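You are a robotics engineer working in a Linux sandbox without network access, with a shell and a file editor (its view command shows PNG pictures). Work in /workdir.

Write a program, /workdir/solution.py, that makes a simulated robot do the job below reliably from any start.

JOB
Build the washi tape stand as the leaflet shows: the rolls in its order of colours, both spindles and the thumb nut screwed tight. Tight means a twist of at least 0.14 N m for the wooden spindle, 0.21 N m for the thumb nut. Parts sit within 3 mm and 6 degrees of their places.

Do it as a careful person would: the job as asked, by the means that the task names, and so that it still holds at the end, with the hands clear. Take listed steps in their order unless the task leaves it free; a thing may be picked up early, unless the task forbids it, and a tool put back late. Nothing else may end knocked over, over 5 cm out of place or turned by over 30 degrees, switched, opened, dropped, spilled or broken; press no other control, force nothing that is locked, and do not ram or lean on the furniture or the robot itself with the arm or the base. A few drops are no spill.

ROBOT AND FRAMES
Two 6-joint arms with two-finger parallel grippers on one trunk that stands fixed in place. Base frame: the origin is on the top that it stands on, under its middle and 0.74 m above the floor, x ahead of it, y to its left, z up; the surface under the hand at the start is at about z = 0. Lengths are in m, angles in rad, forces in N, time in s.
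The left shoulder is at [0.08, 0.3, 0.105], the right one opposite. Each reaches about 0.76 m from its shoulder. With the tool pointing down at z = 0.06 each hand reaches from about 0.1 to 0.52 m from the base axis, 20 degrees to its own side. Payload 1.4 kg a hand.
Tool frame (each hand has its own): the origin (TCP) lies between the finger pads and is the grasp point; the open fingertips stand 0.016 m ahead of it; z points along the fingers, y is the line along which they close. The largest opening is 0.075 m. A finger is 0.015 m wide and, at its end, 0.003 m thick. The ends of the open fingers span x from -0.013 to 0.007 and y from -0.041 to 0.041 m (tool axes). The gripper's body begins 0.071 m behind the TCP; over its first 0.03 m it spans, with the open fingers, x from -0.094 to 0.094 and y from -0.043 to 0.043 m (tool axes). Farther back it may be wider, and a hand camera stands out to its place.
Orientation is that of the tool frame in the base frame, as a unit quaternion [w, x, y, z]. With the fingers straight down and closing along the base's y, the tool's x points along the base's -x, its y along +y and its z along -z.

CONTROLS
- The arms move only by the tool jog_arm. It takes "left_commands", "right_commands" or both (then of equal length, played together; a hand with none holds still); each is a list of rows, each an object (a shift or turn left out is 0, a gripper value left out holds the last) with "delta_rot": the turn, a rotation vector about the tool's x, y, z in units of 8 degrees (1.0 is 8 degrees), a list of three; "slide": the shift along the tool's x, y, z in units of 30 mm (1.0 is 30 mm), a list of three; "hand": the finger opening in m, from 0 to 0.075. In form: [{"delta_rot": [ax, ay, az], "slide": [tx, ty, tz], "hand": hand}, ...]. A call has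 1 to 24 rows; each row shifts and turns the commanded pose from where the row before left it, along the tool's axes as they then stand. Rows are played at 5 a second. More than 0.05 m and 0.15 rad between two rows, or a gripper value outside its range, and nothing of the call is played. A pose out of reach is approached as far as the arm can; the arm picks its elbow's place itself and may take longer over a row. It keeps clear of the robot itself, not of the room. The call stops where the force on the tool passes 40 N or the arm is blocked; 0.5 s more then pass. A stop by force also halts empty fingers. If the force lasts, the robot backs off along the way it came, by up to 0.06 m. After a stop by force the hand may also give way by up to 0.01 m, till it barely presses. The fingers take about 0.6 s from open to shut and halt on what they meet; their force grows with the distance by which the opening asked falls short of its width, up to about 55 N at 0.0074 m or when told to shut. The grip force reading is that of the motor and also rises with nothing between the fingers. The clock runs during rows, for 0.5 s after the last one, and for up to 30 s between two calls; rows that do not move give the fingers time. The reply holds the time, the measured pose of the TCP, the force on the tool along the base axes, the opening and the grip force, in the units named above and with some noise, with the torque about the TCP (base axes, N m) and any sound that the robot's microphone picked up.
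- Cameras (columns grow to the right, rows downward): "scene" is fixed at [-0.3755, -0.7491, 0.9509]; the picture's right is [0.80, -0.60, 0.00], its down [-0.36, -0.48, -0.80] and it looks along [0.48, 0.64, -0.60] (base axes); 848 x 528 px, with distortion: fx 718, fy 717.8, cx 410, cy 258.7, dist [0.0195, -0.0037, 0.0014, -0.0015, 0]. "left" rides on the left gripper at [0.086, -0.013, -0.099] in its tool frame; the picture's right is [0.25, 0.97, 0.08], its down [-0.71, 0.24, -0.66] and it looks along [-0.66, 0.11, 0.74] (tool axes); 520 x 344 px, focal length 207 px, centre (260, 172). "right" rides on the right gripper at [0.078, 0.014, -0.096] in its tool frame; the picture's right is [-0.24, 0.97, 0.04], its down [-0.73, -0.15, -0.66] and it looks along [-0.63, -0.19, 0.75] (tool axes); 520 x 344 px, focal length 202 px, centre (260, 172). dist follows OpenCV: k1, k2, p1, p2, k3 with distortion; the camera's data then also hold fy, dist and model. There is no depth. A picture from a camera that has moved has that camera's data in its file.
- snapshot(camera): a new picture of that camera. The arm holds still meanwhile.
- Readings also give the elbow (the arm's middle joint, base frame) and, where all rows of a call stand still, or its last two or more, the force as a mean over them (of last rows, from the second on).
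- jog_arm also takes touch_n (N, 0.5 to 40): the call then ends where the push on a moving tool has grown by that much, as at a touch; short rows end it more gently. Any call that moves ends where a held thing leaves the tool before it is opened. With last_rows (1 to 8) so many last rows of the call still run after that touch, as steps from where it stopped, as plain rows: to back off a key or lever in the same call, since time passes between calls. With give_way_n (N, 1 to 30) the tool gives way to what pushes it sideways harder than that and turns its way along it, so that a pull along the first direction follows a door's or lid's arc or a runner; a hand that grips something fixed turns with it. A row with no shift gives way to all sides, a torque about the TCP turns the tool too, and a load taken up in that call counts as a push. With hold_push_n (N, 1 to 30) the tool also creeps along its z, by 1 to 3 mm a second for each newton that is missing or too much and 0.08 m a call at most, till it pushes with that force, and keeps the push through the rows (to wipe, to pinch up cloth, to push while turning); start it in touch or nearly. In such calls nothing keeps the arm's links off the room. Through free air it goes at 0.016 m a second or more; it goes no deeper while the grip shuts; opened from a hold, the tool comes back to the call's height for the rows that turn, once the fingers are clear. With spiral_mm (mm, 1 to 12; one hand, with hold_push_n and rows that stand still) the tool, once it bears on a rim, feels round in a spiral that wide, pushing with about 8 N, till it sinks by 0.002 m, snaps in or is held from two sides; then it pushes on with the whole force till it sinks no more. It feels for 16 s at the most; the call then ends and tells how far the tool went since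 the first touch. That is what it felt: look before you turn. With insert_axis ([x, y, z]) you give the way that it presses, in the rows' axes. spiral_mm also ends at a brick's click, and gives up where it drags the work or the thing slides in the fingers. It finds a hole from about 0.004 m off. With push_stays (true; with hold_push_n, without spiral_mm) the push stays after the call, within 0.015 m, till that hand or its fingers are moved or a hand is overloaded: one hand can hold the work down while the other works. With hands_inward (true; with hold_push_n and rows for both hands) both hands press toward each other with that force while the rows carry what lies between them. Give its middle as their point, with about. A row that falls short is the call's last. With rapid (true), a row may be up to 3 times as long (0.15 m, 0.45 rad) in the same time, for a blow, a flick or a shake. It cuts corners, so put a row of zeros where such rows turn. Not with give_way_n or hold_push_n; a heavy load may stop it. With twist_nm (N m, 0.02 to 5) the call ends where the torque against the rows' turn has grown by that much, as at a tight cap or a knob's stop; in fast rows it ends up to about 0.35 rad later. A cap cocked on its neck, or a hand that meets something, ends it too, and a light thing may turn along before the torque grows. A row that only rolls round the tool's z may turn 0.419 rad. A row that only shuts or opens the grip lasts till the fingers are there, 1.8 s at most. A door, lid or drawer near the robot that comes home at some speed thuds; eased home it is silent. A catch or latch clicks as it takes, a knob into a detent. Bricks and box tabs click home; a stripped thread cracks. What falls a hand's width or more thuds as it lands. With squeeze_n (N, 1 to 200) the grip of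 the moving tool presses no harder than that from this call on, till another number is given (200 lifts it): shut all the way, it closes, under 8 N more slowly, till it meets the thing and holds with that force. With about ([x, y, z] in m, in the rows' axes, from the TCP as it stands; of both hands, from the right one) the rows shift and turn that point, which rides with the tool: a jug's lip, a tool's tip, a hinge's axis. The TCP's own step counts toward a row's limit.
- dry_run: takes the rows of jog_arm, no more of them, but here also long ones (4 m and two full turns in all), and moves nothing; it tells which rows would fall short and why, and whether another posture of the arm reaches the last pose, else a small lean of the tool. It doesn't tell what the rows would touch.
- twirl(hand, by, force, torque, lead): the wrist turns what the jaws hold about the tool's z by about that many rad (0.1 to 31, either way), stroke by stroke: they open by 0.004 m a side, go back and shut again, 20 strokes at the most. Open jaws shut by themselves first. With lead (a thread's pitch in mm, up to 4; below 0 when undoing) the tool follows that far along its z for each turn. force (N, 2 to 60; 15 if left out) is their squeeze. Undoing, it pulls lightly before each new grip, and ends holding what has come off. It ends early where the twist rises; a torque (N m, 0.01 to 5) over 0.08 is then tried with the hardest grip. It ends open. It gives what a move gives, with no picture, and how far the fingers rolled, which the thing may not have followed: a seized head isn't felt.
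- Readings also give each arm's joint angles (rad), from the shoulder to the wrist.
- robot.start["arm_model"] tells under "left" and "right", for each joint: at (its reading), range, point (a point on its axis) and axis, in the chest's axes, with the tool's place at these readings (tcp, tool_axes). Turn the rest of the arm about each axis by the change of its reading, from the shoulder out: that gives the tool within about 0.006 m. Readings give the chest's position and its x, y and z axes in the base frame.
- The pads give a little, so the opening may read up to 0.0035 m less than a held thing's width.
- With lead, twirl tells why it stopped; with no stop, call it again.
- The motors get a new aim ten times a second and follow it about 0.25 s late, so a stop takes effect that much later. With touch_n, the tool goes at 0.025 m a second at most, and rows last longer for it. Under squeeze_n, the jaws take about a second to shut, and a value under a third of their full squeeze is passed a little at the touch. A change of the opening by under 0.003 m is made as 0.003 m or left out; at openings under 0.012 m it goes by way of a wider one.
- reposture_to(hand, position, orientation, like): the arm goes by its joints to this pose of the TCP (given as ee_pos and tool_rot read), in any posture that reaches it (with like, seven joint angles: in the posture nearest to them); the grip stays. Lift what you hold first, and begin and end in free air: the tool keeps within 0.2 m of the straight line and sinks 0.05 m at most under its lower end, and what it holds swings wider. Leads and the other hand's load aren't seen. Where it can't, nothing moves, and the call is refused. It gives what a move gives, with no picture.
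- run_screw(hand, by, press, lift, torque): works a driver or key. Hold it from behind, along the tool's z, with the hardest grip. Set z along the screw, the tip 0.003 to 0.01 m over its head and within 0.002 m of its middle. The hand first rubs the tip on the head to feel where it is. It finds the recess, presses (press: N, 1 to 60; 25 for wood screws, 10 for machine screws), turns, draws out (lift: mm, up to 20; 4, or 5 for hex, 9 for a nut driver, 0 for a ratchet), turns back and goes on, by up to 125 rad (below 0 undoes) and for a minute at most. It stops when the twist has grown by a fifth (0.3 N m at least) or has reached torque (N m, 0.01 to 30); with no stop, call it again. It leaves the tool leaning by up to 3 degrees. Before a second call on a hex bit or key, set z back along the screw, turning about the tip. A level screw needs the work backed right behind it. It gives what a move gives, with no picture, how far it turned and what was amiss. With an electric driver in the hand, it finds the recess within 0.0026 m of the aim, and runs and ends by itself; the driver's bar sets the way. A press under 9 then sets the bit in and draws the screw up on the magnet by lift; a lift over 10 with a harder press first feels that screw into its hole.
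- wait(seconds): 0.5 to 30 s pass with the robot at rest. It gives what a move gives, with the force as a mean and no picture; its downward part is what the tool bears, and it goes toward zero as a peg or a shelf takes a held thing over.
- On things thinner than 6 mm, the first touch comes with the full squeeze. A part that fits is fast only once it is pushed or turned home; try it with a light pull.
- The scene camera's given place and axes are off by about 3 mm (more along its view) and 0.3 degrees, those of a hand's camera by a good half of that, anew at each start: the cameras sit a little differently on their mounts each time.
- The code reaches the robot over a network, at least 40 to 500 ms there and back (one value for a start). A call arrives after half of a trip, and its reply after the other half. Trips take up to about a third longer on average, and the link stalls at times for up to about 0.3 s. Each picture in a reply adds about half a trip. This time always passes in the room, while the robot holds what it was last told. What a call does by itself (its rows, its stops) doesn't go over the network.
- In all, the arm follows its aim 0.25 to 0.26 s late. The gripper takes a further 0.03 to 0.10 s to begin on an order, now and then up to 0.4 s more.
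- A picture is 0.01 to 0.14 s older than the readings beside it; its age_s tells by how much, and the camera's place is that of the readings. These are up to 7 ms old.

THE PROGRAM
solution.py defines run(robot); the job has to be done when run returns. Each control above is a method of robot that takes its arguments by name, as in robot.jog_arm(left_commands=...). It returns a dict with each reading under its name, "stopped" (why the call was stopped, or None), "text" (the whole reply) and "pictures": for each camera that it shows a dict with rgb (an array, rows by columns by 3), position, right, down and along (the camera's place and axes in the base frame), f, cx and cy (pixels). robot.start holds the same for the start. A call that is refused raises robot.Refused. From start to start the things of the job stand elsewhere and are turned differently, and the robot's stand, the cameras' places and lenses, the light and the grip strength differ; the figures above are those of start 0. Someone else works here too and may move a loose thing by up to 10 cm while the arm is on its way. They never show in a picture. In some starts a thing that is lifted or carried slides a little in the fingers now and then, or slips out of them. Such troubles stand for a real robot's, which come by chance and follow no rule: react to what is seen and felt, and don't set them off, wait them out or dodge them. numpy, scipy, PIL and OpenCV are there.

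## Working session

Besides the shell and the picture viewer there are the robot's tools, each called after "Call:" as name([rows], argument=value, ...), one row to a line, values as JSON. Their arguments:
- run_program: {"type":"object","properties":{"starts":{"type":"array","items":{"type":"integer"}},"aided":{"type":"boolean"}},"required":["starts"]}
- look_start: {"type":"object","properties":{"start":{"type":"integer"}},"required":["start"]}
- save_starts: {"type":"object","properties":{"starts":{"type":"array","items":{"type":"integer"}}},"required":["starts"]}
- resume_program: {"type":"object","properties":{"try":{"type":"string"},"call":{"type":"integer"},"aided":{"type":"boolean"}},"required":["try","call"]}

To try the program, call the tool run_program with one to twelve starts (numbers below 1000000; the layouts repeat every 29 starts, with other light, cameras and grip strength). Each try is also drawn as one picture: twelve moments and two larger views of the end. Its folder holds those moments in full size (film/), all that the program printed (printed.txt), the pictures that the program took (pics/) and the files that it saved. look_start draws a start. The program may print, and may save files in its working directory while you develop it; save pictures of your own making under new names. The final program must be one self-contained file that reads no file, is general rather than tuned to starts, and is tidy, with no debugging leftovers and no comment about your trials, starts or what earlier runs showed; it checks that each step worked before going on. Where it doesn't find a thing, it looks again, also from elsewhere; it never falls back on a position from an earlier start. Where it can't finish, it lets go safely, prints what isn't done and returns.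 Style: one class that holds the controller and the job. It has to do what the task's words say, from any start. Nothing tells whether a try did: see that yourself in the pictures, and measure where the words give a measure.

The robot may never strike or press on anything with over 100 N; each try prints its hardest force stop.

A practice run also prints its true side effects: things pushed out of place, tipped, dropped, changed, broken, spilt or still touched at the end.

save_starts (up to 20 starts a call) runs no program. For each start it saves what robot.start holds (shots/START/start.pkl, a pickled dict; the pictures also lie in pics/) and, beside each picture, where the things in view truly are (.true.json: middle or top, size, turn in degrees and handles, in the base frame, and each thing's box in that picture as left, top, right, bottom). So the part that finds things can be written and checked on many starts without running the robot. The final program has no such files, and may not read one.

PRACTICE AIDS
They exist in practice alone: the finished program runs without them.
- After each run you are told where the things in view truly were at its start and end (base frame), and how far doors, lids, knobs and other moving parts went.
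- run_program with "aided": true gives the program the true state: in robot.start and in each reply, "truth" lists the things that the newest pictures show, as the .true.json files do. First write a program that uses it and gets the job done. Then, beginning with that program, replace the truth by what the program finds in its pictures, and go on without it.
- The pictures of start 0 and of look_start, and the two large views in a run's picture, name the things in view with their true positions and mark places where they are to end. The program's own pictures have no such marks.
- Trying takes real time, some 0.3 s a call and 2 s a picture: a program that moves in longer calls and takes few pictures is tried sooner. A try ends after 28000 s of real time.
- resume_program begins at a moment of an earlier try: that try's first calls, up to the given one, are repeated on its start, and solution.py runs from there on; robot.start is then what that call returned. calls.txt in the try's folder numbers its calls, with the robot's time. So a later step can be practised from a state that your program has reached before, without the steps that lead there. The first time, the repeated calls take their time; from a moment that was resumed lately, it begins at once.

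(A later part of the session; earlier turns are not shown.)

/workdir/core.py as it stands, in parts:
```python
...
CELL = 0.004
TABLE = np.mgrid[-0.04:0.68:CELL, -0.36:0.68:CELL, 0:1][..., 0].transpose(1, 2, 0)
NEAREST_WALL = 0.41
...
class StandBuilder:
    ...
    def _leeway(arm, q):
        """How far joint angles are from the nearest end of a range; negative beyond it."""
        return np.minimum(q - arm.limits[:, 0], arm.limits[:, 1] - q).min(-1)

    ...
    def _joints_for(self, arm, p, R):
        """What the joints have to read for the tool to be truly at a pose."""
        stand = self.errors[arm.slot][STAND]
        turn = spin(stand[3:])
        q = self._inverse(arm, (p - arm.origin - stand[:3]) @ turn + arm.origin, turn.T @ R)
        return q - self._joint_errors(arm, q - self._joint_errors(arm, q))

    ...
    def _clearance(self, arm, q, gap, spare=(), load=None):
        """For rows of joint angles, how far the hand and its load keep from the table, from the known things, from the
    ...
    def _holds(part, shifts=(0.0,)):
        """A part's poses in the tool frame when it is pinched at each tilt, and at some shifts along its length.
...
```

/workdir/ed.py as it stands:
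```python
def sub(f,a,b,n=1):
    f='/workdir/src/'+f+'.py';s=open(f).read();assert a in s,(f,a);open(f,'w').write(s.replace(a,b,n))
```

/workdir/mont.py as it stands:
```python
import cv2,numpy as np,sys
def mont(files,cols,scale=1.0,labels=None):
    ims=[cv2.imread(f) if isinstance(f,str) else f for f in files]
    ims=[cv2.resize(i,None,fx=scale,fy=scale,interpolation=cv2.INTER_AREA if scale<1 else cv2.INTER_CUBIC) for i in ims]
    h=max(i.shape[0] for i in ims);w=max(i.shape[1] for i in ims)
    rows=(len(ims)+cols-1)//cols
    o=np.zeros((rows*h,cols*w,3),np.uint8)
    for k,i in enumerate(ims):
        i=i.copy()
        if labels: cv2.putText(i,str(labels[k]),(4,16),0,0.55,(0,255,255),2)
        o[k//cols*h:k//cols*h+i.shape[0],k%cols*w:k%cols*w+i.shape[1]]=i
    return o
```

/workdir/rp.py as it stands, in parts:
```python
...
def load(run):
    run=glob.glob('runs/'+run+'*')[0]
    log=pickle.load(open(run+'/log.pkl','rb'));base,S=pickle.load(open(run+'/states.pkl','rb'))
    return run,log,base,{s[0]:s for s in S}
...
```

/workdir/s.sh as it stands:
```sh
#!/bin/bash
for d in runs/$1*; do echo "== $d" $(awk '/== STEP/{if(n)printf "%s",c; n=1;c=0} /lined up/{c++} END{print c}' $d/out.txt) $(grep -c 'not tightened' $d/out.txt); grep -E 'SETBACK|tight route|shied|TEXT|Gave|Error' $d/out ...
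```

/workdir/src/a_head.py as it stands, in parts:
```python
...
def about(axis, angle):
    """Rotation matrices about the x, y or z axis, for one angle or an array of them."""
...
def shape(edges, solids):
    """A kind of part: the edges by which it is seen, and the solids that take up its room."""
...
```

Call:
run_program(starts=[306,240,241,243,245,247,249,250], aided=true)

```text
start 306: the program ran to its end; ended at 1711 s after 1193 calls; force stops 0; side effects: none; picture: runs/037_start306/film.png
truly, at the start (base frame, m): iron stand base middle [0.357, 0.054, 0.048], turned -101.0 degrees; brass tube middle [0.291, -0.115, 0.03], turned -84.0 degrees; red dotty washi roll middle [0.481, -0.068, 0.005], turned -138.0 degrees; orange dotty washi roll middle [0.264, 0.061, 0.005], turned 103.0 degrees; yellow dotty washi roll middle [0.193, -0.032, 0.005], turned -61.0 degrees; green dotty washi roll middle [0.476, 0.072, 0.005], turned -144.0 degrees; teal dotty washi roll middle [0.384, -0.132, 0.005], turned 133.0 degrees; blue dotty washi roll middle [0.238, 0.238, 0.005], turned -117.0 degrees; purple dotty washi roll middle [0.324, 0.247, 0.005], turned -87.0 degrees; pink dotty washi roll middle [0.178, -0.18, 0.005], turned 166.0 degrees; keeper bar middle [0.46, 0.158, 0.003], turned -14.0 degrees; wooden spindle middle [0.426, 0.25, 0.012], turned 148.0 degrees; wooden spindle middle [0.219, 0.143, 0.012], turned 30.0 degrees; thumb nut middle [0.333, -0.19, 0.005], turned 153.0 degrees; brass press cap middle [0.387, -0.26, 0.004], turned 129.0 degrees; brass press cap middle [0.415, -0.333, 0.004], turned 29.0 degrees
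truly, at the end (base frame, m): iron stand base middle [0.357, 0.055, 0.048], turned -102.0 degrees; brass tube middle [0.357, 0.055, 0.048], turned -39.0 degrees; red dotty washi roll middle [0.366, 0.102, 0.023], turned 160.0 degrees; orange dotty washi roll middle [0.366, 0.101, 0.038], turned 122.0 degrees; yellow dotty washi roll middle [0.367, 0.101, 0.053], turned -87.0 degrees; green dotty washi roll middle [0.367, 0.101, 0.068], turned 150.0 degrees; teal dotty washi roll middle [0.348, 0.008, 0.023], turned -138.0 degrees; blue dotty washi roll middle [0.348, 0.007, 0.038], turned -105.0 degrees; purple dotty washi roll middle [0.348, 0.007, 0.053], turned -133.0 degrees; pink dotty washi roll middle [0.348, 0.008, 0.068], turned -143.0 degrees; keeper bar middle [0.357, 0.056, 0.085], turned -102.0 degrees; wooden spindle middle [0.367, 0.102, 0.052], turned -26.0 degrees; wooden spindle middle [0.348, 0.008, 0.052], turned -178.0 degrees; thumb nut middle [0.357, 0.055, 0.097], turned -79.0 degrees; plaque back middle [0.297, -0.484, 0.025], turned -94.0 degrees; yellow star charm middle [0.247, -0.347, 0.002], turned -103.0 degrees

start 240: the program ran to its end; ended at 1116 s after 742 calls; force stops 0; side effects: none; picture: runs/037_start240/film.png
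truly, at the start (base frame, m): iron stand base middle [0.33, 0.302, 0.045], turned -80.0 degrees; brass tube middle [0.241, 0.16, 0.026], turned -116.0 degrees; red dotty washi roll middle [0.325, 0.02, 0.002], turned 93.0 degrees; orange dotty washi roll middle [0.118, 0.511, 0.002], turned -73.0 degrees; yellow dotty washi roll middle [0.337, 0.536, 0.002], turned 77.0 degrees; green dotty washi roll middle [0.11, -0.01, 0.002], turned 49.0 degrees; teal dotty washi roll middle [0.311, 0.484, 0.002], turned 54.0 degrees; blue dotty washi roll middle [0.423, 0.344, 0.002], turned 10.0 degrees; purple dotty washi roll middle [0.421, 0.061, 0.002], turned -132.0 degrees; pink dotty washi roll middle [0.206, 0.126, 0.002], turned 142.0 degrees; keeper bar middle [0.141, 0.371, -0.001], turned 86.0 degrees; wooden spindle middle [0.336, 0.149, 0.008], turned 21.0 degrees; wooden spindle middle [0.449, 0.243, 0.008], turned -85.0 degrees; thumb nut middle [0.181, 0.201, 0.001], turned -179.0 degrees; starry backing board middle [0.381, -0.246, 0.01], turned -94.0 degrees; shaker plaque leaflet middle [0.571, -0.3, 0.127], turned -94.0 degrees
truly, at the end (base frame, m): iron stand base middle [0.328, 0.302, 0.045], turned -80.0 degrees; brass tube middle [0.329, 0.302, 0.044], turned -41.0 degrees; red dotty washi roll middle [0.32, 0.349, 0.02], turned -162.0 degrees; orange dotty washi roll middle [0.32, 0.349, 0.035], turned -109.0 degrees; yellow dotty washi roll middle [0.32, 0.349, 0.05], turned 132.0 degrees; green dotty washi roll middle [0.32, 0.349, 0.065], turned 80.0 degrees; teal dotty washi roll middle [0.336, 0.255, 0.02], turned -34.0 degrees; blue dotty washi roll middle [0.337, 0.255, 0.035], turned -81.0 degrees; purple dotty washi roll middle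 [0.336, 0.256, 0.05], turned -103.0 degrees; pink dotty washi roll middle [0.336, 0.254, 0.065], turned 171.0 degrees; keeper bar middle [0.329, 0.303, 0.082], turned -81.0 degrees; wooden spindle middle [0.321, 0.35, 0.049], turned 151.0 degrees; wooden spindle middle [0.336, 0.255, 0.049], turned -69.0 degrees; thumb nut middle [0.328, 0.302, 0.094], turned 144.0 degrees; thick spacer frame middle [0.186, -0.437, 0.013], turned -94.0 degrees; clear pane middle [0.276, -0.444, 0.01], turned -94.0 degrees

start 241: the program ran to its end; ended at 1236 s after 714 calls; force stops 0; side effects: none; picture: runs/037_start241/film.png
truly, at the start (base frame, m): iron stand base middle [0.393, 0.187, 0.043], turned -66.0 degrees; brass tube middle [0.246, 0.088, 0.025], turned -102.0 degrees; red dotty washi roll middle [0.456, 0.012, 0.0], turned 22.0 degrees; orange dotty washi roll middle [0.194, 0.207, 0.0], turned 148.0 degrees; yellow dotty washi roll middle [0.368, 0.021, 0.0], turned 172.0 degrees; green dotty washi roll middle [0.419, -0.103, 0.0], turned -175.0 degrees; teal dotty washi roll middle [0.302, 0.361, 0.0], turned -67.0 degrees; blue dotty washi roll middle [0.166, 0.314, 0.0], turned 92.0 degrees; purple dotty washi roll middle [0.488, 0.349, 0.0], turned 37.0 degrees; pink dotty washi roll middle [0.196, 0.459, 0.0], turned -144.0 degrees; keeper bar middle [0.447, 0.416, -0.003], turned 169.0 degrees; wooden spindle middle [0.157, 0.397, 0.006], turned -36.0 degrees; wooden spindle middle [0.089, 0.089, 0.006], turned -82.0 degrees; thumb nut middle [0.28, 0.179, -0.001], turned 160.0 degrees; starry backing board middle [0.4, -0.335, 0.008], turned -95.0 degrees; plaque back middle [0.291, -0.325, 0.02], turned -95.0 degrees
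truly, at the end (base frame, m): iron stand base middle [0.389, 0.183, 0.043], turned -70.0 degrees; brass tube middle [0.389, 0.183, 0.043], turned 177.0 degrees; red dotty washi roll middle [0.372, 0.228, 0.018], turned -41.0 degrees; orange dotty washi roll middle [0.373, 0.229, 0.033], turned -67.0 degrees; yellow dotty washi roll middle [0.372, 0.228, 0.048], turned 158.0 degrees; green dotty washi roll middle [0.372, 0.229, 0.063], turned -146.0 degrees; teal dotty washi roll middle [0.404, 0.139, 0.018], turned -102.0 degrees; blue dotty washi roll middle [0.404, 0.138, 0.033], turned -79.0 degrees; purple dotty washi roll middle [0.404, 0.139, 0.048], turned 113.0 degrees; pink dotty washi roll middle [0.404, 0.139, 0.063], turned 144.0 degrees; keeper bar middle [0.389, 0.183, 0.08], turned 109.0 degrees; wooden spindle middle [0.405, 0.138, 0.047], turned -146.0 degrees; wooden spindle middle [0.372, 0.229, 0.047], turned 149.0 degrees; thumb nut middle [0.389, 0.183, 0.092], turned 129.0 degrees; thick spacer frame middle [0.204, -0.524, 0.011], turned -95.0 degrees; clear pane middle [0.294, -0.531, 0.008], turned -95.0 degrees

start 243: the program ran to its end; ended at 1565 s after 868 calls; force stops 0; side effects: none; picture: runs/037_start243/film.png
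truly, at the start (base frame, m): iron stand base middle [0.348, 0.204, 0.05], turned 88.0 degrees; brass tube middle [0.327, 0.07, 0.031], turned -108.0 degrees; red dotty washi roll middle [0.319, 0.413, 0.007], turned 39.0 degrees; orange dotty washi roll middle [0.318, -0.009, 0.007], turned 21.0 degrees; yellow dotty washi roll middle [0.494, 0.267, 0.007], turned -107.0 degrees; green dotty washi roll middle [0.517, 0.143, 0.007], turned 34.0 degrees; teal dotty washi roll middle [0.128, -0.013, 0.007], turned 6.0 degrees; blue dotty washi roll middle [0.125, 0.417, 0.007], turned -83.0 degrees; purple dotty washi roll middle [0.478, 0.08, 0.007], turned 135.0 degrees; pink dotty washi roll middle [0.372, 0.075, 0.007], turned -143.0 degrees; keeper bar middle [0.457, 0.396, 0.004], turned 6.0 degrees; wooden spindle middle [0.445, 0.144, 0.013], turned 29.0 degrees; wooden spindle middle [0.405, -0.054, 0.013], turned 126.0 degrees; thumb nut middle [0.245, 0.169, 0.006], turned -79.0 degrees; starry backing board middle [0.409, -0.301, 0.012], turned -97.0 degrees; brass press cap middle [0.367, -0.2, 0.006], turned 42.0 degrees
truly, at the end (base frame, m): iron stand base middle [0.346, 0.204, 0.05], turned 90.0 degrees; brass tube middle [0.347, 0.204, 0.049], turned -179.0 degrees; red dotty washi roll middle [0.347, 0.156, 0.025], turned -14.0 degrees; orange dotty washi roll middle [0.347, 0.157, 0.04], turned 51.0 degrees; yellow dotty washi roll middle [0.346, 0.157, 0.055], turned 145.0 degrees; green dotty washi roll middle [0.347, 0.155, 0.07], turned 17.0 degrees; teal dotty washi roll middle [0.347, 0.252, 0.025], turned 142.0 degrees; blue dotty washi roll middle [0.346, 0.253, 0.04], turned -55.0 degrees; purple dotty washi roll middle [0.346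, 0.251, 0.055], turned 56.0 degrees; pink dotty washi roll middle [0.347, 0.252, 0.07], turned -57.0 degrees; keeper bar middle [0.347, 0.204, 0.087], turned -90.0 degrees; wooden spindle middle [0.346, 0.156, 0.054], turned 54.0 degrees; wooden spindle middle [0.346, 0.252, 0.054], turned -111.0 degrees; thumb nut middle [0.346, 0.204, 0.099], turned -129.0 degrees; thick spacer frame middle [0.197, -0.515, 0.018], turned -97.0 degrees; clear pane middle [0.287, -0.526, 0.015], turned -97.0 degrees

start 245: the program ran to its end; ended at 1448 s after 754 calls; force stops 0; side effects: none; picture: runs/037_start245/film.png
truly, at the start (base frame, m): iron stand base middle [0.284, 0.071, 0.045], turned 176.0 degrees; brass tube middle [0.227, -0.006, 0.026], turned -45.0 degrees; red dotty washi roll middle [0.475, 0.079, 0.002], turned 11.0 degrees; orange dotty washi roll middle [0.47, -0.171, 0.002], turned -126.0 degrees; yellow dotty washi roll middle [0.362, -0.015, 0.002], turned -143.0 degrees; green dotty washi roll middle [0.277, 0.33, 0.002], turned 54.0 degrees; teal dotty washi roll middle [0.374, -0.077, 0.002], turned 28.0 degrees; blue dotty washi roll middle [0.268, 0.234, 0.002], turned -106.0 degrees; purple dotty washi roll middle [0.164, 0.264, 0.002], turned 79.0 degrees; pink dotty washi roll middle [0.372, -0.139, 0.002], turned 16.0 degrees; keeper bar middle [0.349, 0.279, -0.001], turned 107.0 degrees; wooden spindle middle [0.448, 0.246, 0.008], turned -66.0 degrees; wooden spindle middle [0.437, 0.125, 0.008], turned 58.0 degrees; thumb nut middle [0.121, 0.182, 0.001], turned -69.0 degrees; brass press cap middle [0.39, -0.33, 0.001], turned 62.0 degrees; brass press cap middle [0.338, -0.274, 0.001], turned 126.0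 degrees
truly, at the end (base frame, m): iron stand base middle [0.284, 0.072, 0.045], turned 172.0 degrees; brass tube middle [0.284, 0.071, 0.044], turned -27.0 degrees; red dotty washi roll middle [0.332, 0.065, 0.02], turned -166.0 degrees; orange dotty washi roll middle [0.33, 0.065, 0.035], turned -101.0 degrees; yellow dotty washi roll middle [0.331, 0.065, 0.05], turned -64.0 degrees; green dotty washi roll middle [0.331, 0.066, 0.065], turned 50.0 degrees; teal dotty washi roll middle [0.236, 0.078, 0.02], turned -74.0 degrees; blue dotty washi roll middle [0.236, 0.079, 0.035], turned -115.0 degrees; purple dotty washi roll middle [0.236, 0.079, 0.05], turned 20.0 degrees; pink dotty washi roll middle [0.235, 0.078, 0.065], turned 9.0 degrees; keeper bar middle [0.283, 0.072, 0.082], turned 171.0 degrees; wooden spindle middle [0.236, 0.078, 0.049], turned 146.0 degrees; wooden spindle middle [0.331, 0.065, 0.049], turned 124.0 degrees; thumb nut middle [0.284, 0.072, 0.094], turned -161.0 degrees; plaque back middle [0.37, -0.459, 0.022], turned -84.0 degrees; brass press cap middle [0.32, -0.332, 0.001], turned 105.0 degrees

start 247: the program ran to its end; ended at 950 s after 523 calls; force stops 0; side effects: none; picture: runs/037_start247/film.png
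truly, at the start (base frame, m): iron stand base middle [0.352, 0.358, 0.05], turned -112.0 degrees; brass tube middle [0.26, 0.29, 0.031], turned -90.0 degrees; red dotty washi roll middle [0.301, 0.19, 0.006], turned 158.0 degrees; orange dotty washi roll middle [0.428, 0.215, 0.006], turned -7.0 degrees; yellow dotty washi roll middle [0.422, 0.463, 0.006], turned -164.0 degrees; green dotty washi roll middle [0.197, 0.299, 0.006], turned 68.0 degrees; teal dotty washi roll middle [0.54, 0.586, 0.006], turned -78.0 degrees; purple dotty washi roll middle [0.446, 0.551, 0.006], turned 155.0 degrees; pink dotty washi roll middle [0.393, 0.095, 0.006], turned 164.0 degrees; keeper bar middle [0.37, 0.598, 0.004], turned -97.0 degrees; wooden spindle middle [0.454, 0.078, 0.013], turned -86.0 degrees; wooden spindle middle [0.451, 0.329, 0.013], turned -141.0 degrees; thumb nut middle [0.215, 0.163, 0.006], turned 41.0 degrees; teal front frame middle [0.425, -0.406, 0.015], turned -91.0 degrees; plaque back middle [0.318, -0.2, 0.027], turned -91.0 degrees; starry backing board middle [0.418, -0.173, 0.012], turned -93.0 degrees
truly, at the end (base frame, m): iron stand base middle [0.352, 0.357, 0.05], turned -112.0 degrees; brass tube middle [0.352, 0.357, 0.049], turned 173.0 degrees; red dotty washi roll middle [0.369, 0.402, 0.024], turned -83.0 degrees; orange dotty washi roll middle [0.428, 0.215, 0.006], turned -7.0 degrees; yellow dotty washi roll middle [0.422, 0.463, 0.006], turned -164.0 degrees; green dotty washi roll middle [0.197, 0.299, 0.006], turned 68.0 degrees; teal dotty washi roll middle [0.54, 0.586, 0.006], turned -78.0 degrees; purple dotty washi roll middle [0.446, 0.551, 0.006], turned 155.0 degrees; pink dotty washi roll middle [0.393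, 0.095, 0.006], turned 164.0 degrees; keeper bar middle [0.37, 0.598, 0.004], turned -97.0 degrees; wooden spindle middle [0.37, 0.402, 0.054], turned 159.0 degrees; wooden spindle middle [0.334, 0.313, 0.054], turned 99.0 degrees; thumb nut middle [0.215, 0.163, 0.006], turned 41.0 degrees; thick spacer frame middle [0.245, -0.403, 0.018], turned -91.0 degrees; clear pane middle [0.335, -0.405, 0.014], turned -91.0 degrees; teal front frame middle [0.425, -0.406, 0.015], turned -91.0 degrees

start 249: the program ran to its end; ended at 1157 s after 667 calls; force stops 0; side effects: none; picture: runs/037_start249/film.png
truly, at the start (base frame, m): iron stand base middle [0.31, 0.231, 0.044], turned -78.0 degrees; brass tube middle [0.141, 0.147, 0.026], turned -77.0 degrees; red dotty washi roll middle [0.305, 0.097, 0.001], turned -132.0 degrees; orange dotty washi roll middle [0.267, 0.017, 0.001], turned 122.0 degrees; yellow dotty washi roll middle [0.346, 0.021, 0.001], turned 42.0 degrees; green dotty washi roll middle [0.294, 0.389, 0.001], turned 121.0 degrees; teal dotty washi roll middle [0.137, 0.453, 0.001], turned -175.0 degrees; blue dotty washi roll middle [0.302, 0.473, 0.001], turned -174.0 degrees; purple dotty washi roll middle [0.416, 0.458, 0.001], turned -65.0 degrees; pink dotty washi roll middle [0.411, -0.039, 0.001], turned -41.0 degrees; keeper bar middle [0.209, 0.305, -0.002], turned 73.0 degrees; wooden spindle middle [0.404, 0.341, 0.007], turned 176.0 degrees; wooden spindle middle [0.404, 0.276, 0.007], turned -176.0 degrees; thumb nut middle [0.418, 0.155, 0.0], turned -149.0 degrees; starry backing board middle [0.425, -0.298, 0.009], turned -91.0 degrees; plaque back middle [0.3, -0.302, 0.021], turned -88.0 degrees
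truly, at the end (base frame, m): iron stand base middle [0.31, 0.232, 0.044], turned -78.0 degrees; brass tube middle [0.311, 0.232, 0.044], turned -43.0 degrees; red dotty washi roll middle [0.3, 0.278, 0.019], turned -39.0 degrees; orange dotty washi roll middle [0.3, 0.278, 0.034], turned 169.0 degrees; yellow dotty washi roll middle [0.301, 0.278, 0.049], turned 149.0 degrees; green dotty washi roll middle [0.3, 0.278, 0.064], turned 41.0 degrees; teal dotty washi roll middle [0.319, 0.185, 0.019], turned 151.0 degrees; blue dotty washi roll middle [0.32, 0.186, 0.034], turned 124.0 degrees; purple dotty washi roll middle [0.32, 0.185, 0.049], turned -156.0 degrees; pink dotty washi roll middle [0.319, 0.185, 0.064], turned -33.0 degrees; keeper bar middle [0.311, 0.232, 0.081], turned -78.0 degrees; wooden spindle middle [0.32, 0.185, 0.048], turned 131.0 degrees; wooden spindle middle [0.3, 0.279, 0.048], turned -107.0 degrees; thumb nut middle [0.31, 0.232, 0.093], turned -101.0 degrees; thick spacer frame middle [0.239, -0.51, 0.012], turned -88.0 degrees; clear pane middle [0.329, -0.506, 0.009], turned -88.0 degrees

start 250: the program ran to its end; ended at 1205 s after 741 calls; force stops 0; side effects: none; picture: runs/037_start250/film.png
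truly, at the start (base frame, m): iron stand base middle [0.394, 0.044, 0.05], turned -78.0 degrees; brass tube middle [0.234, -0.002, 0.032], turned -103.0 degrees; red dotty washi roll middle [0.18, 0.025, 0.007], turned -76.0 degrees; orange dotty washi roll middle [0.409, -0.105, 0.007], turned -178.0 degrees; yellow dotty washi roll middle [0.461, 0.189, 0.007], turned -11.0 degrees; green dotty washi roll middle [0.085, -0.072, 0.007], turned -167.0 degrees; teal dotty washi roll middle [0.479, 0.055, 0.007], turned -145.0 degrees; blue dotty washi roll middle [0.211, -0.124, 0.007], turned 149.0 degrees; purple dotty washi roll middle [0.284, 0.164, 0.007], turned -113.0 degrees; pink dotty washi roll middle [0.146, 0.193, 0.007], turned 69.0 degrees; keeper bar middle [0.337, 0.318, 0.005], turned 65.0 degrees; wooden spindle middle [0.294, 0.222, 0.014], turned 165.0 degrees; wooden spindle middle [0.482, 0.312, 0.014], turned 22.0 degrees; thumb nut middle [0.379, -0.163, 0.007], turned -26.0 degrees; brass press cap middle [0.372, -0.33, 0.006], turned 61.0 degrees; brass press cap middle [0.389, -0.245, 0.006], turned 99.0 degrees
truly, at the end (base frame, m): iron stand base middle [0.395, 0.044, 0.05], turned -77.0 degrees; brass tube middle [0.395, 0.044, 0.05], turned 104.0 degrees; red dotty washi roll middle [0.384, 0.09, 0.025], turned 59.0 degrees; orange dotty washi roll middle [0.383, 0.09, 0.04], turned 141.0 degrees; yellow dotty washi roll middle [0.384, 0.09, 0.055], turned -86.0 degrees; green dotty washi roll middle [0.383, 0.09, 0.07], turned -108.0 degrees; teal dotty washi roll middle [0.405, -0.003, 0.025], turned 128.0 degrees; blue dotty washi roll middle [0.405, -0.003, 0.04], turned 176.0 degrees; purple dotty washi roll middle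 [0.405, -0.003, 0.055], turned -144.0 degrees; pink dotty washi roll middle [0.405, -0.003, 0.07], turned 30.0 degrees; keeper bar middle [0.396, 0.043, 0.087], turned -77.0 degrees; wooden spindle middle [0.406, -0.003, 0.054], turned 134.0 degrees; wooden spindle middle [0.384, 0.091, 0.054], turned 55.0 degrees; thumb nut middle [0.395, 0.044, 0.099], turned -67.0 degrees; plaque back middle [0.291, -0.427, 0.027], turned -95.0 degrees; thick spacer frame middle [0.203, -0.625, 0.019], turned -95.0 degrees
```

```bash
cd /workdir && ./s.sh 037 14; grep -h -E 'DROPPING|AGAIN' runs/037*/out.txt | cut -c1-170
```

```text
== runs/037_start240 110111111111201 0
#348 612s SETBACK ('practice drop')
TEXT 649 ['heard: thud']
#650 942s SETBACK ('practice drop')
== runs/037_start241 110111111111101 0
#323 605s SETBACK ('practice drop')
TEXT 589 ['heard: thud']
#590 948s SETBACK ('practice drop')
== runs/037_start243 101000111111111101 0
#218 426s SETBACK ('the left arm  row 1 (left hand): the held thing left the tool
TEXT 357 ['heard: thud']
#358 696s SETBACK ('practice drop')
#399 801s SETBACK ('the brass tube is not where it was')
#473 977s SETBACK ('the jaws missed the brass tube')
#774 1375s SETBACK ('practice drop')
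== runs/037_start245 1100111111111101 0
#295 636s SETBACK ('the right spindle is not on its seat')
#334 693s SETBACK ('practice drop')
#617 1128s SETBACK ('practice drop')
== runs/037_start247 1101100000000000 0
#321 569s SETBACK ('practice drop')
#397 681s SETBACK ('no grasp takes the teal roll to its place')
#407 696s SETBACK ('no grasp takes the teal roll to its place')
#417 715s SETBACK ('no grasp takes the teal roll to its place')
#436 752s SETBACK ('no grasp takes the teal roll to its place')
#446 776s SETBACK ('no grasp takes the teal roll to its place')
#465 817s SETBACK ('no grasp takes the teal roll to its place')
#475 842s SETBACK ('no grasp takes the teal roll to its place')
#520 920s SETBACK ('no grasp takes the teal roll to its place')
#520 920s SETBACK ('no grasp takes the teal roll to its place')
Gave up: no grasp takes the teal roll to its place. Not mounted, or not tight: teal roll, orange roll, blue roll, yellow roll, purple roll, green roll
== runs/037_start249 110111111111101 0
#292 572s SETBACK ('practice drop')
TEXT 571 ['heard: thud']
#572 970s SETBACK ('practice drop')
== runs/037_start250 110111111111401 0
#302 557s SETBACK ('practice drop')
TEXT 649 ['heard: thud']
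#650 1023s SETBACK ('practice drop')
== runs/037_start306 1101111112111010 23
#306 532s SETBACK ('practice drop')
#652 1025s SETBACK ('practice drop')
#1034 1537s SETBACK ('the thumb nut does not get tight')
#346 610s DROPPING brass tube 0.21 [263.5 182.6 53.4]
#358 626s AGAIN brass tube ([263.0 182.2 32.2] 0.01) (([270.0 183.0 26.0] 0))
#648 940s DROPPING thumb nut 0.55 [232.8 219.8 99.4]
#660 958s AGAIN thumb nut ([232.6 220.0 9.0] 0.01) (([240.0 221.0 1.0] 0))
#321 602s DROPPING brass tube 0.32 [289.1 113.1 61.1]
#334 624s AGAIN brass tube ([289.9 111.6 32.2] 0.02) (([291.0 108.0 25.0] 0))
#588 945s DROPPING thumb nut 0.63 [319.7 167.9 86.3]
#629 1029s AGAIN thumb nut ([327.8 157.5 9.0] 0.01) (([329.0 154.0 -1.0] 0))
#228 440s AGAIN right spindle ([124.0 101.0 14.0] 90.01) (([347.0 156.0 54.0] 0) ([123.0 102.0 13.0] 90))
#356 693s DROPPING brass tube 0.75 [341.1 179.0 127.8]
#395 766s AGAIN brass tube ([464.7 400.6 15.0] 89.99) (([340.0 179.0 49.0] 0))
#463 935s AGAIN brass tube ([470.0 387.6 15.0] 90.00) (([340.0 179.0 49.0] 0))
#510 1043s AGAIN brass tube ([341.5 178.1 50.2] 0.01) (([340.0 179.0 49.0] 0))
#772 1372s DROPPING thumb nut 0.53 [277.8 172.1 77.9]
#784 1392s AGAIN thumb nut ([277.7 168.6 9.0] 0.01) (([276.0 170.0 6.0] 0))
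#305 654s AGAIN right spindle ([48.0 0.0 60.5] 0.00) (([236.0 78.0 49.0] 0) ([331.0 65.0 49.0] 0))
#332 690s DROPPING brass tube 0.35 [244.7 11.0 59.5]
#344 713s AGAIN brass tube ([243.7 10.5 32.2] 0.04) (([245.0 19.0 26.0] 0))
#615 1125s DROPPING thumb nut 0.60 [209.0 94.2 108.2]
#654 1202s AGAIN thumb nut ([363.0 435.8 13.8] 89.99) (([367.0 440.0 8.0] 90))
#319 566s DROPPING brass tube 0.45 [292.1 309.6 74.3]
#331 581s AGAIN brass tube ([263.0 321.8 7.0] 90.01) (([262.0 319.0 6.0] 90))
#407 696s AGAIN teal roll ([540.8 588.8 7.5] 0.03) (([540.0 586.0 6.0] 0))
#417 715s AGAIN teal roll ([541.1 588.5 7.5] 0.03) (([540.0 586.0 6.0] 0))
#428 736s AGAIN teal roll ([541.2 588.7 7.5] 0.04) (([540.0 586.0 6.0] 0))
#436 752s AGAIN yellow roll ([423.5 466.3 7.5] 0.02) (([422.0 463.0 6.0] 0))
#446 776s AGAIN teal roll ([541.1 588.6 7.5] 0.04) (([540.0 586.0 6.0] 0))
#457 798s AGAIN teal roll ([541.0 588.6 7.5] 0.06) (([540.0 586.0 6.0] 0))
#465 817s AGAIN yellow roll ([423.3 466.1 7.5] 0.01) (([422.0 463.0 6.0] 0))
#475 842s AGAIN teal roll ([540.7 588.2 7.5] 0.03) (([540.0 586.0 6.0] 0))
#485 858s AGAIN teal roll ([540.6 588.6 7.5] 0.05) (([540.0 586.0 6.0] 0))
#520 920s AGAIN yellow roll ([422.7 466.0 7.8] 1.24) (([422.0 463.0 6.0] 0))
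#290 569s DROPPING brass tube 0.86 [291.4 203.2 103.9]
#330 651s AGAIN brass tube ([291.1 204.2 50.3] 0.05) (([290.0 208.0 44.0] 0))
#570 967s DROPPING thumb nut 0.96 [321.2 227.3 128.3]
#583 989s AGAIN thumb nut ([455.1 79.5 9.0] 0.00) (([457.0 84.0 0.0] 0))
#300 554s DROPPING brass tube 0.31 [281.3 10.5 62.0]
#312 571s AGAIN brass tube ([323.8 -12.7 7.0] 90.00) (([326.0 -20.0 7.0] 90))
#648 1020s DROPPING thumb nut 0.71 [307.3 13.3 95.4]
#660 1042s AGAIN thumb nut ([324.3 -9.3 9.0] 0.00) (([327.0 -17.0 7.0] 0))
#304 530s DROPPING brass tube 0.42 [335.1 -48.3 81.3]
#317 549s AGAIN brass tube ([327.6 -89.1 7.0] 90.00) (([327.0 -88.0 5.0] 90))
#650 1022s DROPPING thumb nut 0.99 [350.1 48.0 108.2]
#690 1091s AGAIN thumb nut ([160.1 69.6 9.0] 0.00) (([158.0 71.0 5.0] 180))
#1044 1551s AGAIN thumb nut ([0.0 0.0 101.5] 0.00) (([357.0 55.0 98.0] 180))
```

```bash
cd /workdir && grep -A40 'STEP teal' runs/037_start247/out.txt | cut -c1-200; tail -5 runs/037_start247/out.txt | cut -c1-300
```

```text
#397 681s == STEP teal roll
#397 681s SETBACK RuntimeError('no grasp takes the teal roll to its place')
#399 684s == STEP again teal roll
#407 696s find teal roll 4 1.66 [540.8 588.8 0.0] [-0.00 -0.00 1.00]
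#407 696s AGAIN teal roll ([540.8 588.8 7.5] 0.03) (([540.0 586.0 6.0] 0))
#407 696s SETBACK RuntimeError('no grasp takes the teal roll to its place')
#409 702s == STEP again teal roll
#417 715s find teal roll 4 1.57 [541.1 588.5 0.0] [-0.00 -0.00 1.00]
#417 715s AGAIN teal roll ([541.1 588.5 7.5] 0.03) (([540.0 586.0 6.0] 0))
#417 715s SETBACK RuntimeError('no grasp takes the teal roll to its place')
#419 721s == STEP again teal roll
#428 736s find teal roll 4 1.35 [541.2 588.7 0.0] [-0.00 0.00 1.00]
#428 736s AGAIN teal roll ([541.2 588.7 7.5] 0.04) (([540.0 586.0 6.0] 0))
#428 736s == STEP again yellow roll
#436 752s find yellow roll 4 1.40 [423.5 466.3 -0.0] [-0.00 0.00 1.00]
#436 752s AGAIN yellow roll ([423.5 466.3 7.5] 0.02) (([422.0 463.0 6.0] 0))
#436 752s SETBACK RuntimeError('no grasp takes the teal roll to its place')
#438 765s == STEP again teal roll
#446 776s find teal roll 4 1.40 [541.1 588.6 0.0] [-0.00 -0.00 1.00]
#446 776s AGAIN teal roll ([541.1 588.6 7.5] 0.04) (([540.0 586.0 6.0] 0))
#446 776s SETBACK RuntimeError('no grasp takes the teal roll to its place')
#448 782s == STEP again teal roll
#457 798s find teal roll 4 1.54 [541.0 588.6 0.0] [-0.00 -0.00 1.00]
#457 798s AGAIN teal roll ([541.0 588.6 7.5] 0.06) (([540.0 586.0 6.0] 0))
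#457 798s == STEP again yellow roll
#465 817s find yellow roll 4 0.61 [423.3 466.1 -0.0] [-0.00 -0.00 1.00]
#465 817s AGAIN yellow roll ([423.3 466.1 7.5] 0.01) (([422.0 463.0 6.0] 0))
#465 817s SETBACK RuntimeError('no grasp takes the teal roll to its place')
#467 830s == STEP again teal roll
#475 842s find teal roll 4 1.37 [540.7 588.2 0.0] [-0.00 -0.00 1.00]
#475 842s AGAIN teal roll ([540.7 588.2 7.5] 0.03) (([540.0 586.0 6.0] 0))
#475 842s SETBACK RuntimeError('no grasp takes the teal roll to its place')
#477 848s == STEP again teal roll
#485 858s find teal roll 4 1.57 [540.6 588.6 0.0] [-0.00 -0.00 1.00]
#485 858s AGAIN teal roll ([540.6 588.6 7.5] 0.05) (([540.0 586.0 6.0] 0))
#485 858s == STEP again yellow roll
#493 872s find yellow roll 4 0.43 [422.9 465.7 -0.0] [-0.00 -0.00 1.00]
#520 920s find yellow roll 17 1.04 [422.8 466.1 0.3] [-0.01 -0.02 1.00]
#520 920s AGAIN yellow roll ([422.7 466.0 7.8] 1.24) (([422.0 463.0 6.0] 0))
#520 920s SETBACK RuntimeError('no grasp takes the teal roll to its place')
#520 920s SETBACK RuntimeError('no grasp takes the teal roll to its place')
#520 920s AGAIN yellow roll ([422.7 466.0 7.8] 1.24) (([422.0 463.0 6.0] 0))
#520 920s SETBACK RuntimeError('no grasp takes the teal roll to its place')
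#520 920s SETBACK RuntimeError('no grasp takes the teal roll to its place')
Gave up: no grasp takes the teal roll to its place. Not mounted, or not tight: teal roll, orange roll, blue roll, yellow roll, purple roll, green roll, pink roll, keeper bar, thumb nut.
MEM 416 CPU 187
```

```bash
cd /workdir && export OMP_NUM_THREADS=1 OPENBLAS_NUM_THREADS=1 && cat > t247.py <<'E'
from rp import *
run,log,base,S=load('037_start247')
n,b=pickle.load(open(run+'/ck_397.pkl','rb'))
for part in b.parts: part.shape=SHAPES[part.kind]
P=[p for p in b.parts if 'teal' in p.name][0]
print(P.p, [(round(y,2),round(w,3)) for y,w in zip(TABLE[0,::12,1].tolist(),b.wall[::12].tolist())])
print([(p.name,p.p) for p in b.parts if 'blue' in p.name])
holds=b._holds(P)
arm=b.left
turns = about("z", np.arange(0, 6.28, TURN_STEP))
tool_R = P.R @ turns @ holds[1].transpose(0, 2, 1)[:, None]
tool_p = P.p - (tool_R @ holds[0][:, None, :, None])[..., 0]
q = b._joints_for(arm, tool_p, tool_R);q2=b._joints_for(arm, tool_p+.035*UP, tool_R)
ok=(b._leeway(arm,q)>.03)& (tool_R[..., 2, 2] < -0.3) & (np.abs(tool_R[..., 2, 1]) < 0.14)
c=b._clearance(arm,q[ok],P.opening,spare=[P])
for i,cc,qq,qq2 in zip(np.argwhere(ok),c.T,q[ok],q2[ok]):
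    if cc[0]>-.005: print(arm.name,int(np.degrees(TILTS[i[0]%len(TILTS)])),i[1],cc*1e3,'bend',qq[2]-arm.crook,qq2[2]-arm.crook)
E
python3 t247.py; ls runs/037_start247/pics | head -20
```

```text
[ 0.54  0.59 -0.  ] [(-0.36, 0.41), (-0.31, 0.51), (-0.26, 0.41), (-0.22, 0.41), (-0.17, 0.41), (-0.12, 0.41), (-0.07, 0.518), (-0.02, 0.534), (0.02, 0.682), (0.07, 0.522), (0.12, 0.518), (0.17, 0.518), (0.22, 0.518), (0.26, 0.518), (0.31, 0.518), (0.36, 0.51), (0.41, 0.518), (0.46, 0.522), (0.5, 0.546), (0.55, 0.682), (0.6, 0.682), (0.65, 0.41)]
[('blue roll', array([ 0.1 ,  0.42, -0.  ]))]
left -21 20 [   0.39 -121.15     inf  -21.01] bend 0.04537670467117433 -1.2492051408260045
left -21 21 [   0.5  -112.52     inf  -17.37] bend 0.22496865182800013 -1.249215188060433
left -21 22 [   0.62 -104.53     inf  -13.72] bend 0.2258204532583783 -1.2492154702217066
left -21 23 [   0.57 -108.55     inf  -13.87] bend 0.05438577052033966 -1.24920592079391
left 28 5 [   1.22 -120.99     inf  -35.64] bend 0.2903747173517398 -1.2492107279787226
left 28 14 [  1.3  -67.11    inf -25.89] bend 0.2889469936659551 -1.2492164910756447
left -28 0 [  0.04 -82.02    inf   1.35] bend 0.5179328112013455 0.3128602229547657
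left -28 1 [  -0.06 -123.55     inf  -11.32] bend 0.18290681400868614 -1.2491872480638897
left -28 18 [  -0.17 -120.09     inf  -25.76] bend 0.17669533985414926 -1.2491847342859936
left -28 19 [  -0.11 -121.65     inf  -25.88] bend 0.5154461102128044 0.30910442094936574
left -28 20 [  -0.02 -113.92     inf  -18.46] bend 0.6582202544502774 0.5090732418684768
left -28 21 [   0.09 -104.43     inf  -16.36] bend 0.7212202560753466 0.5868445421926426
left -28 22 [  0.22 -96.04    inf -11.59] bend 0.7217120445606344 0.5874170895231724
left -28 23 [  0.16 -83.98    inf   1.06] bend 0.659687414629599 0.5108504018951922
left 35 5 [   1.25 -121.83     inf  -37.13] bend 0.4204733856655578 0.2500712997327153
left 35 14 [  1.34 -74.02    inf -34.47] bend 0.42030444188830174 0.24995006601155384
left -35 0 [ -0.22 -60.57    inf  -0.25] bend 0.8015230497197974 0.6855926865539704
left -35 1 [ -0.33 -43.58    inf -16.94] bend 0.5498791056348332 0.36985534805074616
left -35 18 [  -0.44 -114.95     inf  -27.07] bend 0.546289388714292 0.36498493186535386
left -35 19 [  -0.38 -115.23     inf  -27.19] bend 0.7988463877728544 0.682603264321595
left -35 20 [  -0.28 -110.92     inf  -21.39] bend 0.9369774917677991 0.8377069983742522
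left -35 21 [  -0.17 -101.58     inf  -15.57] bend 1.0009059558045565 0.9076021756295056
left -35 22 [ -0.05 -87.23    inf  -9.76] bend 1.001468761641939 0.9082131412857213
left -35 23 [ -0.1  -74.5     inf   3.45] bend 0.9386438847500003 0.8395243699891684
left -45 0 [-1.51 -0.96   inf -6.3 ] bend 1.0858546737364894 1.0067610475638868
left -45 1 [ -1.19 -33.85    inf -41.19] bend 0.8296857136750027 0.7275447946949636
left -45 2 [ -0.77 -66.14    inf -40.77] bend 0.2900703542217713 -1.2492109327581968
left -45 17 [  -0.62 -119.09     inf  -40.37] bend 0.2838183451930839 -1.2492053276451809
left -45 18 [  -0.87 -115.51     inf  -40.54] bend 0.825071839751863 0.722523824470452
left -45 19 [  -1.29 -107.7      inf  -29.13] bend 1.0823297471399498 1.0029796726071336
left -45 20 [  -1.58 -101.18     inf  -34.57] bend 1.2299013132419732 1.158939945503713
left -45 21 [ -1.75 -91.26    inf  -7.54] bend 1.299216796326968 1.2314586088908928
left -45 22 [ -1.76 -80.66    inf   6.11] bend 1.2999099793442113 1.232212001154121
left -45 23 [ -1.69 -57.48    inf  -0.25] bend 1.2320101663430365 1.161218540806834
000_left.json
000_left.png
000_right.json
000_right.png
000_scene.json
000_scene.png
004_scene.json
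004_scene.png
007_right.json
007_right.png
009_right.json
009_right.png
012_right.json
012_right.png
014_right.json
014_right.png
018_left.json
018_left.png
020_left.json
020_left.png
```

View /workdir/runs/037_start247/film.png

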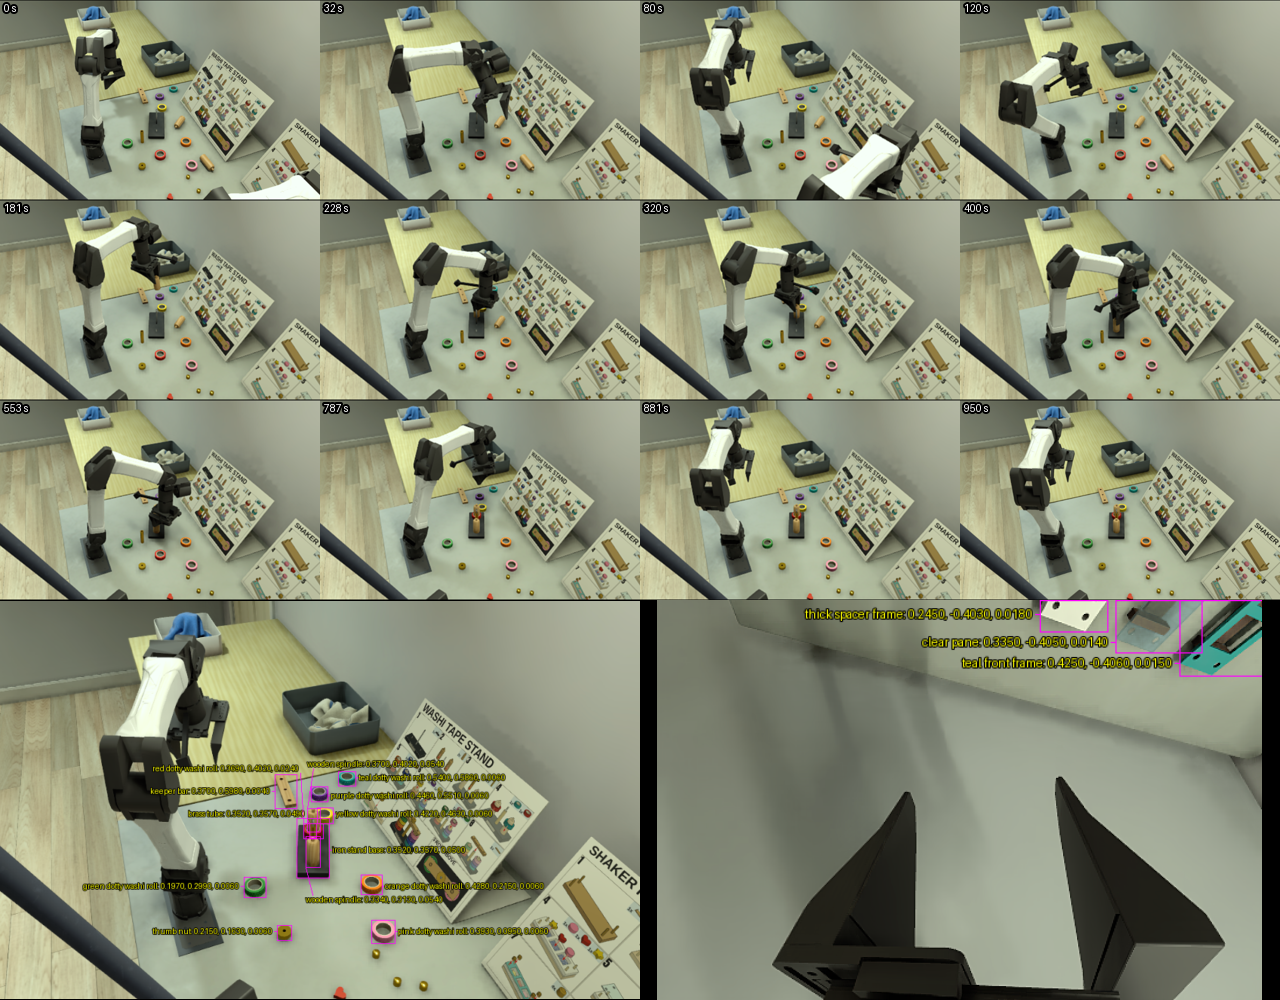

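```bash
cd /workdir && export OMP_NUM_THREADS=1 OPENBLAS_NUM_THREADS=1 && cat > walls.py <<'E'
from rp import *
ims=[];names=[];seen=set();B={}
for run in sorted(glob.glob('runs/0[23]*'),reverse=True):
    st=run.split('start')[1]
    cks=sorted(glob.glob(run+'/ck_*.pkl'),key=lambda s:int(s.split('_')[-1][:-4]))
    if st in seen or not cks: continue
    try: n,b=pickle.load(open(cks[0],'rb'))
    except Exception as e: continue
    if b.bare.shape!=TABLE.shape[:2]: continue
    seen.add(st);B[st]=(b.bare,b.wall,[p.p for p in b.parts])
pickle.dump(B,open('tmp/walls.pkl','wb'))
print(len(B),sorted({int(s)%29 for s in B}))
E
python3 walls.py; cat > walls2.py <<'E'
from rp import *
from scipy import ndimage
B=pickle.load(open('tmp/walls.pkl','rb'));ims=[];names=[]
def newwall(bare):
    far = TABLE[:, 0, 0] > NEAREST_WALL
    open_ahead = cv2.morphologyEx(np.uint8(bare), cv2.MORPH_CLOSE, np.ones((9, 9)))[far]
    y = TABLE[0, :, 1]
    on_table = cv2.erode(np.uint8(bare.sum(0) > 20), np.ones(19)).ravel() > 0
    depth=np.cumprod(open_ahead, 0).sum(0)[on_table]
    return np.interp(y, y[on_table], NEAREST_WALL + CELL * depth)
done=set()
for st,(bare,wall,P) in B.items():
    if int(st)%29 in done: continue
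    done.add(int(st)%29)
    im=np.dstack([np.uint8(bare)*150+40]*3)
    for w,c in ((wall,(0,0,255)),):
        for j,x in enumerate(w): im[min(int((x+.04)/CELL),im.shape[0]-1),j]=c
    for p in P:
        if p is not None: cv2.circle(im,(int((p[1]+.36)/CELL),int((p[0]+.04)/CELL)),3,(255,0,0),-1)
    ims.append(im[::-1,::-1].copy());names.append(st)
cv2.imwrite('tmp/m1.jpg',mont(ims,5,1,names))
E
python3 walls2.py
```

```text
49 [0, 2, 3, 4, 5, 6, 8, 9, 10, 11, 12, 13, 14, 15, 16, 17, 18, 19, 20, 21, 22, 23, 24, 25, 26, 27, 28]
```

View /workdir/tmp/m1.jpg

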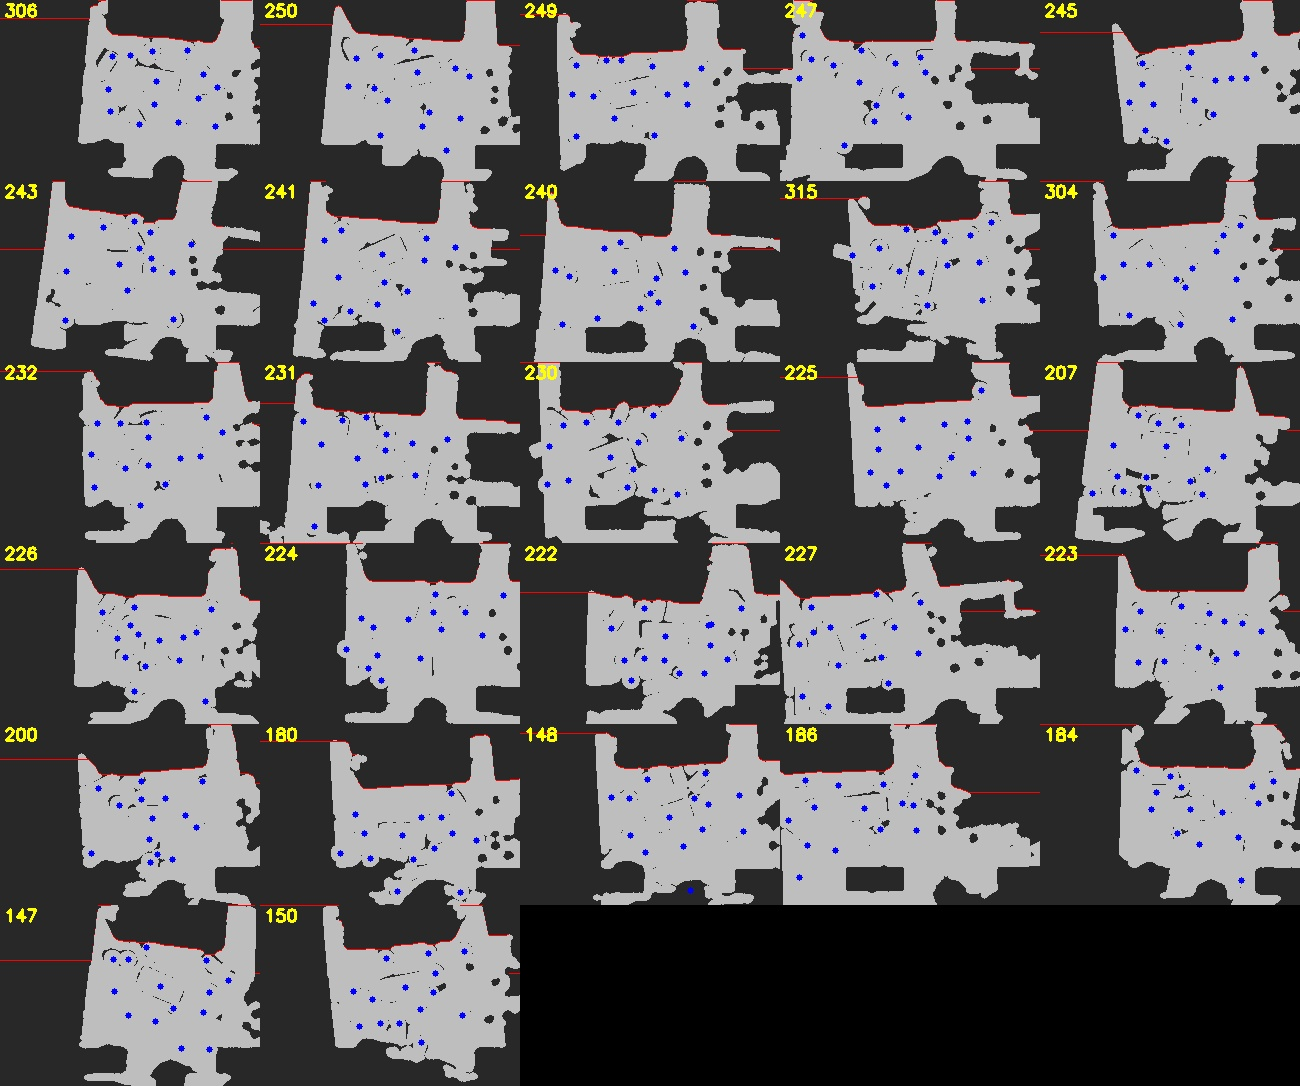

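```bash
cd /workdir && export OMP_NUM_THREADS=1 OPENBLAS_NUM_THREADS=1 && cat > e2.py <<'E'
from ed import sub
sub('d_find','''        y = TABLE[0, :, 1]
        on_table = cv2.erode(np.uint8(self.bare.sum(0) > 20), np.ones(19)).ravel() > 0
        self.wall = np.interp(y, y[on_table], NEAREST_WALL + CELL * np.cumprod(open_ahead, 0).sum(0)[on_table])
''','''        self.wall = NEAREST_WALL + CELL * np.cumprod(open_ahead, 0).sum(0)
        # At its left end the bare stretch is cut short by the table's edge, which is no wall.
        left_end = np.flatnonzero(self.wall > NEAREST_WALL + 0.03).max(initial=0) - int(0.07 / CELL)
        self.wall[left_end:] = np.maximum.accumulate(self.wall[left_end:])
''')
E
python3 e2.py && python3 build.py && python3 - <<'E'
s=open('walls2.py').read()
a=s.index("    y = TABLE[0, :, 1]");b=s.index("done=set()")
s=s[:a]+'''    wall = NEAREST_WALL + CELL * np.cumprod(open_ahead, 0).sum(0)
    left_end = np.flatnonzero(wall > NEAREST_WALL + 0.03).max(initial=0) - int(0.07 / CELL)
    wall[left_end:] = np.maximum.accumulate(wall[left_end:]);return wall
'''+s[b:]
s=s.replace("((wall,(0,0,255)),)","((newwall(bare),(0,0,255)),)").replace("    if int(st)%29 in done: continue\n","").replace("im[::-1,::-1].copy()","im[:70:-1,::-1].copy()")
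open('walls2.py','w').write(s)
E
python3 walls2.py
```

```text
unused own in _relative_motion
```

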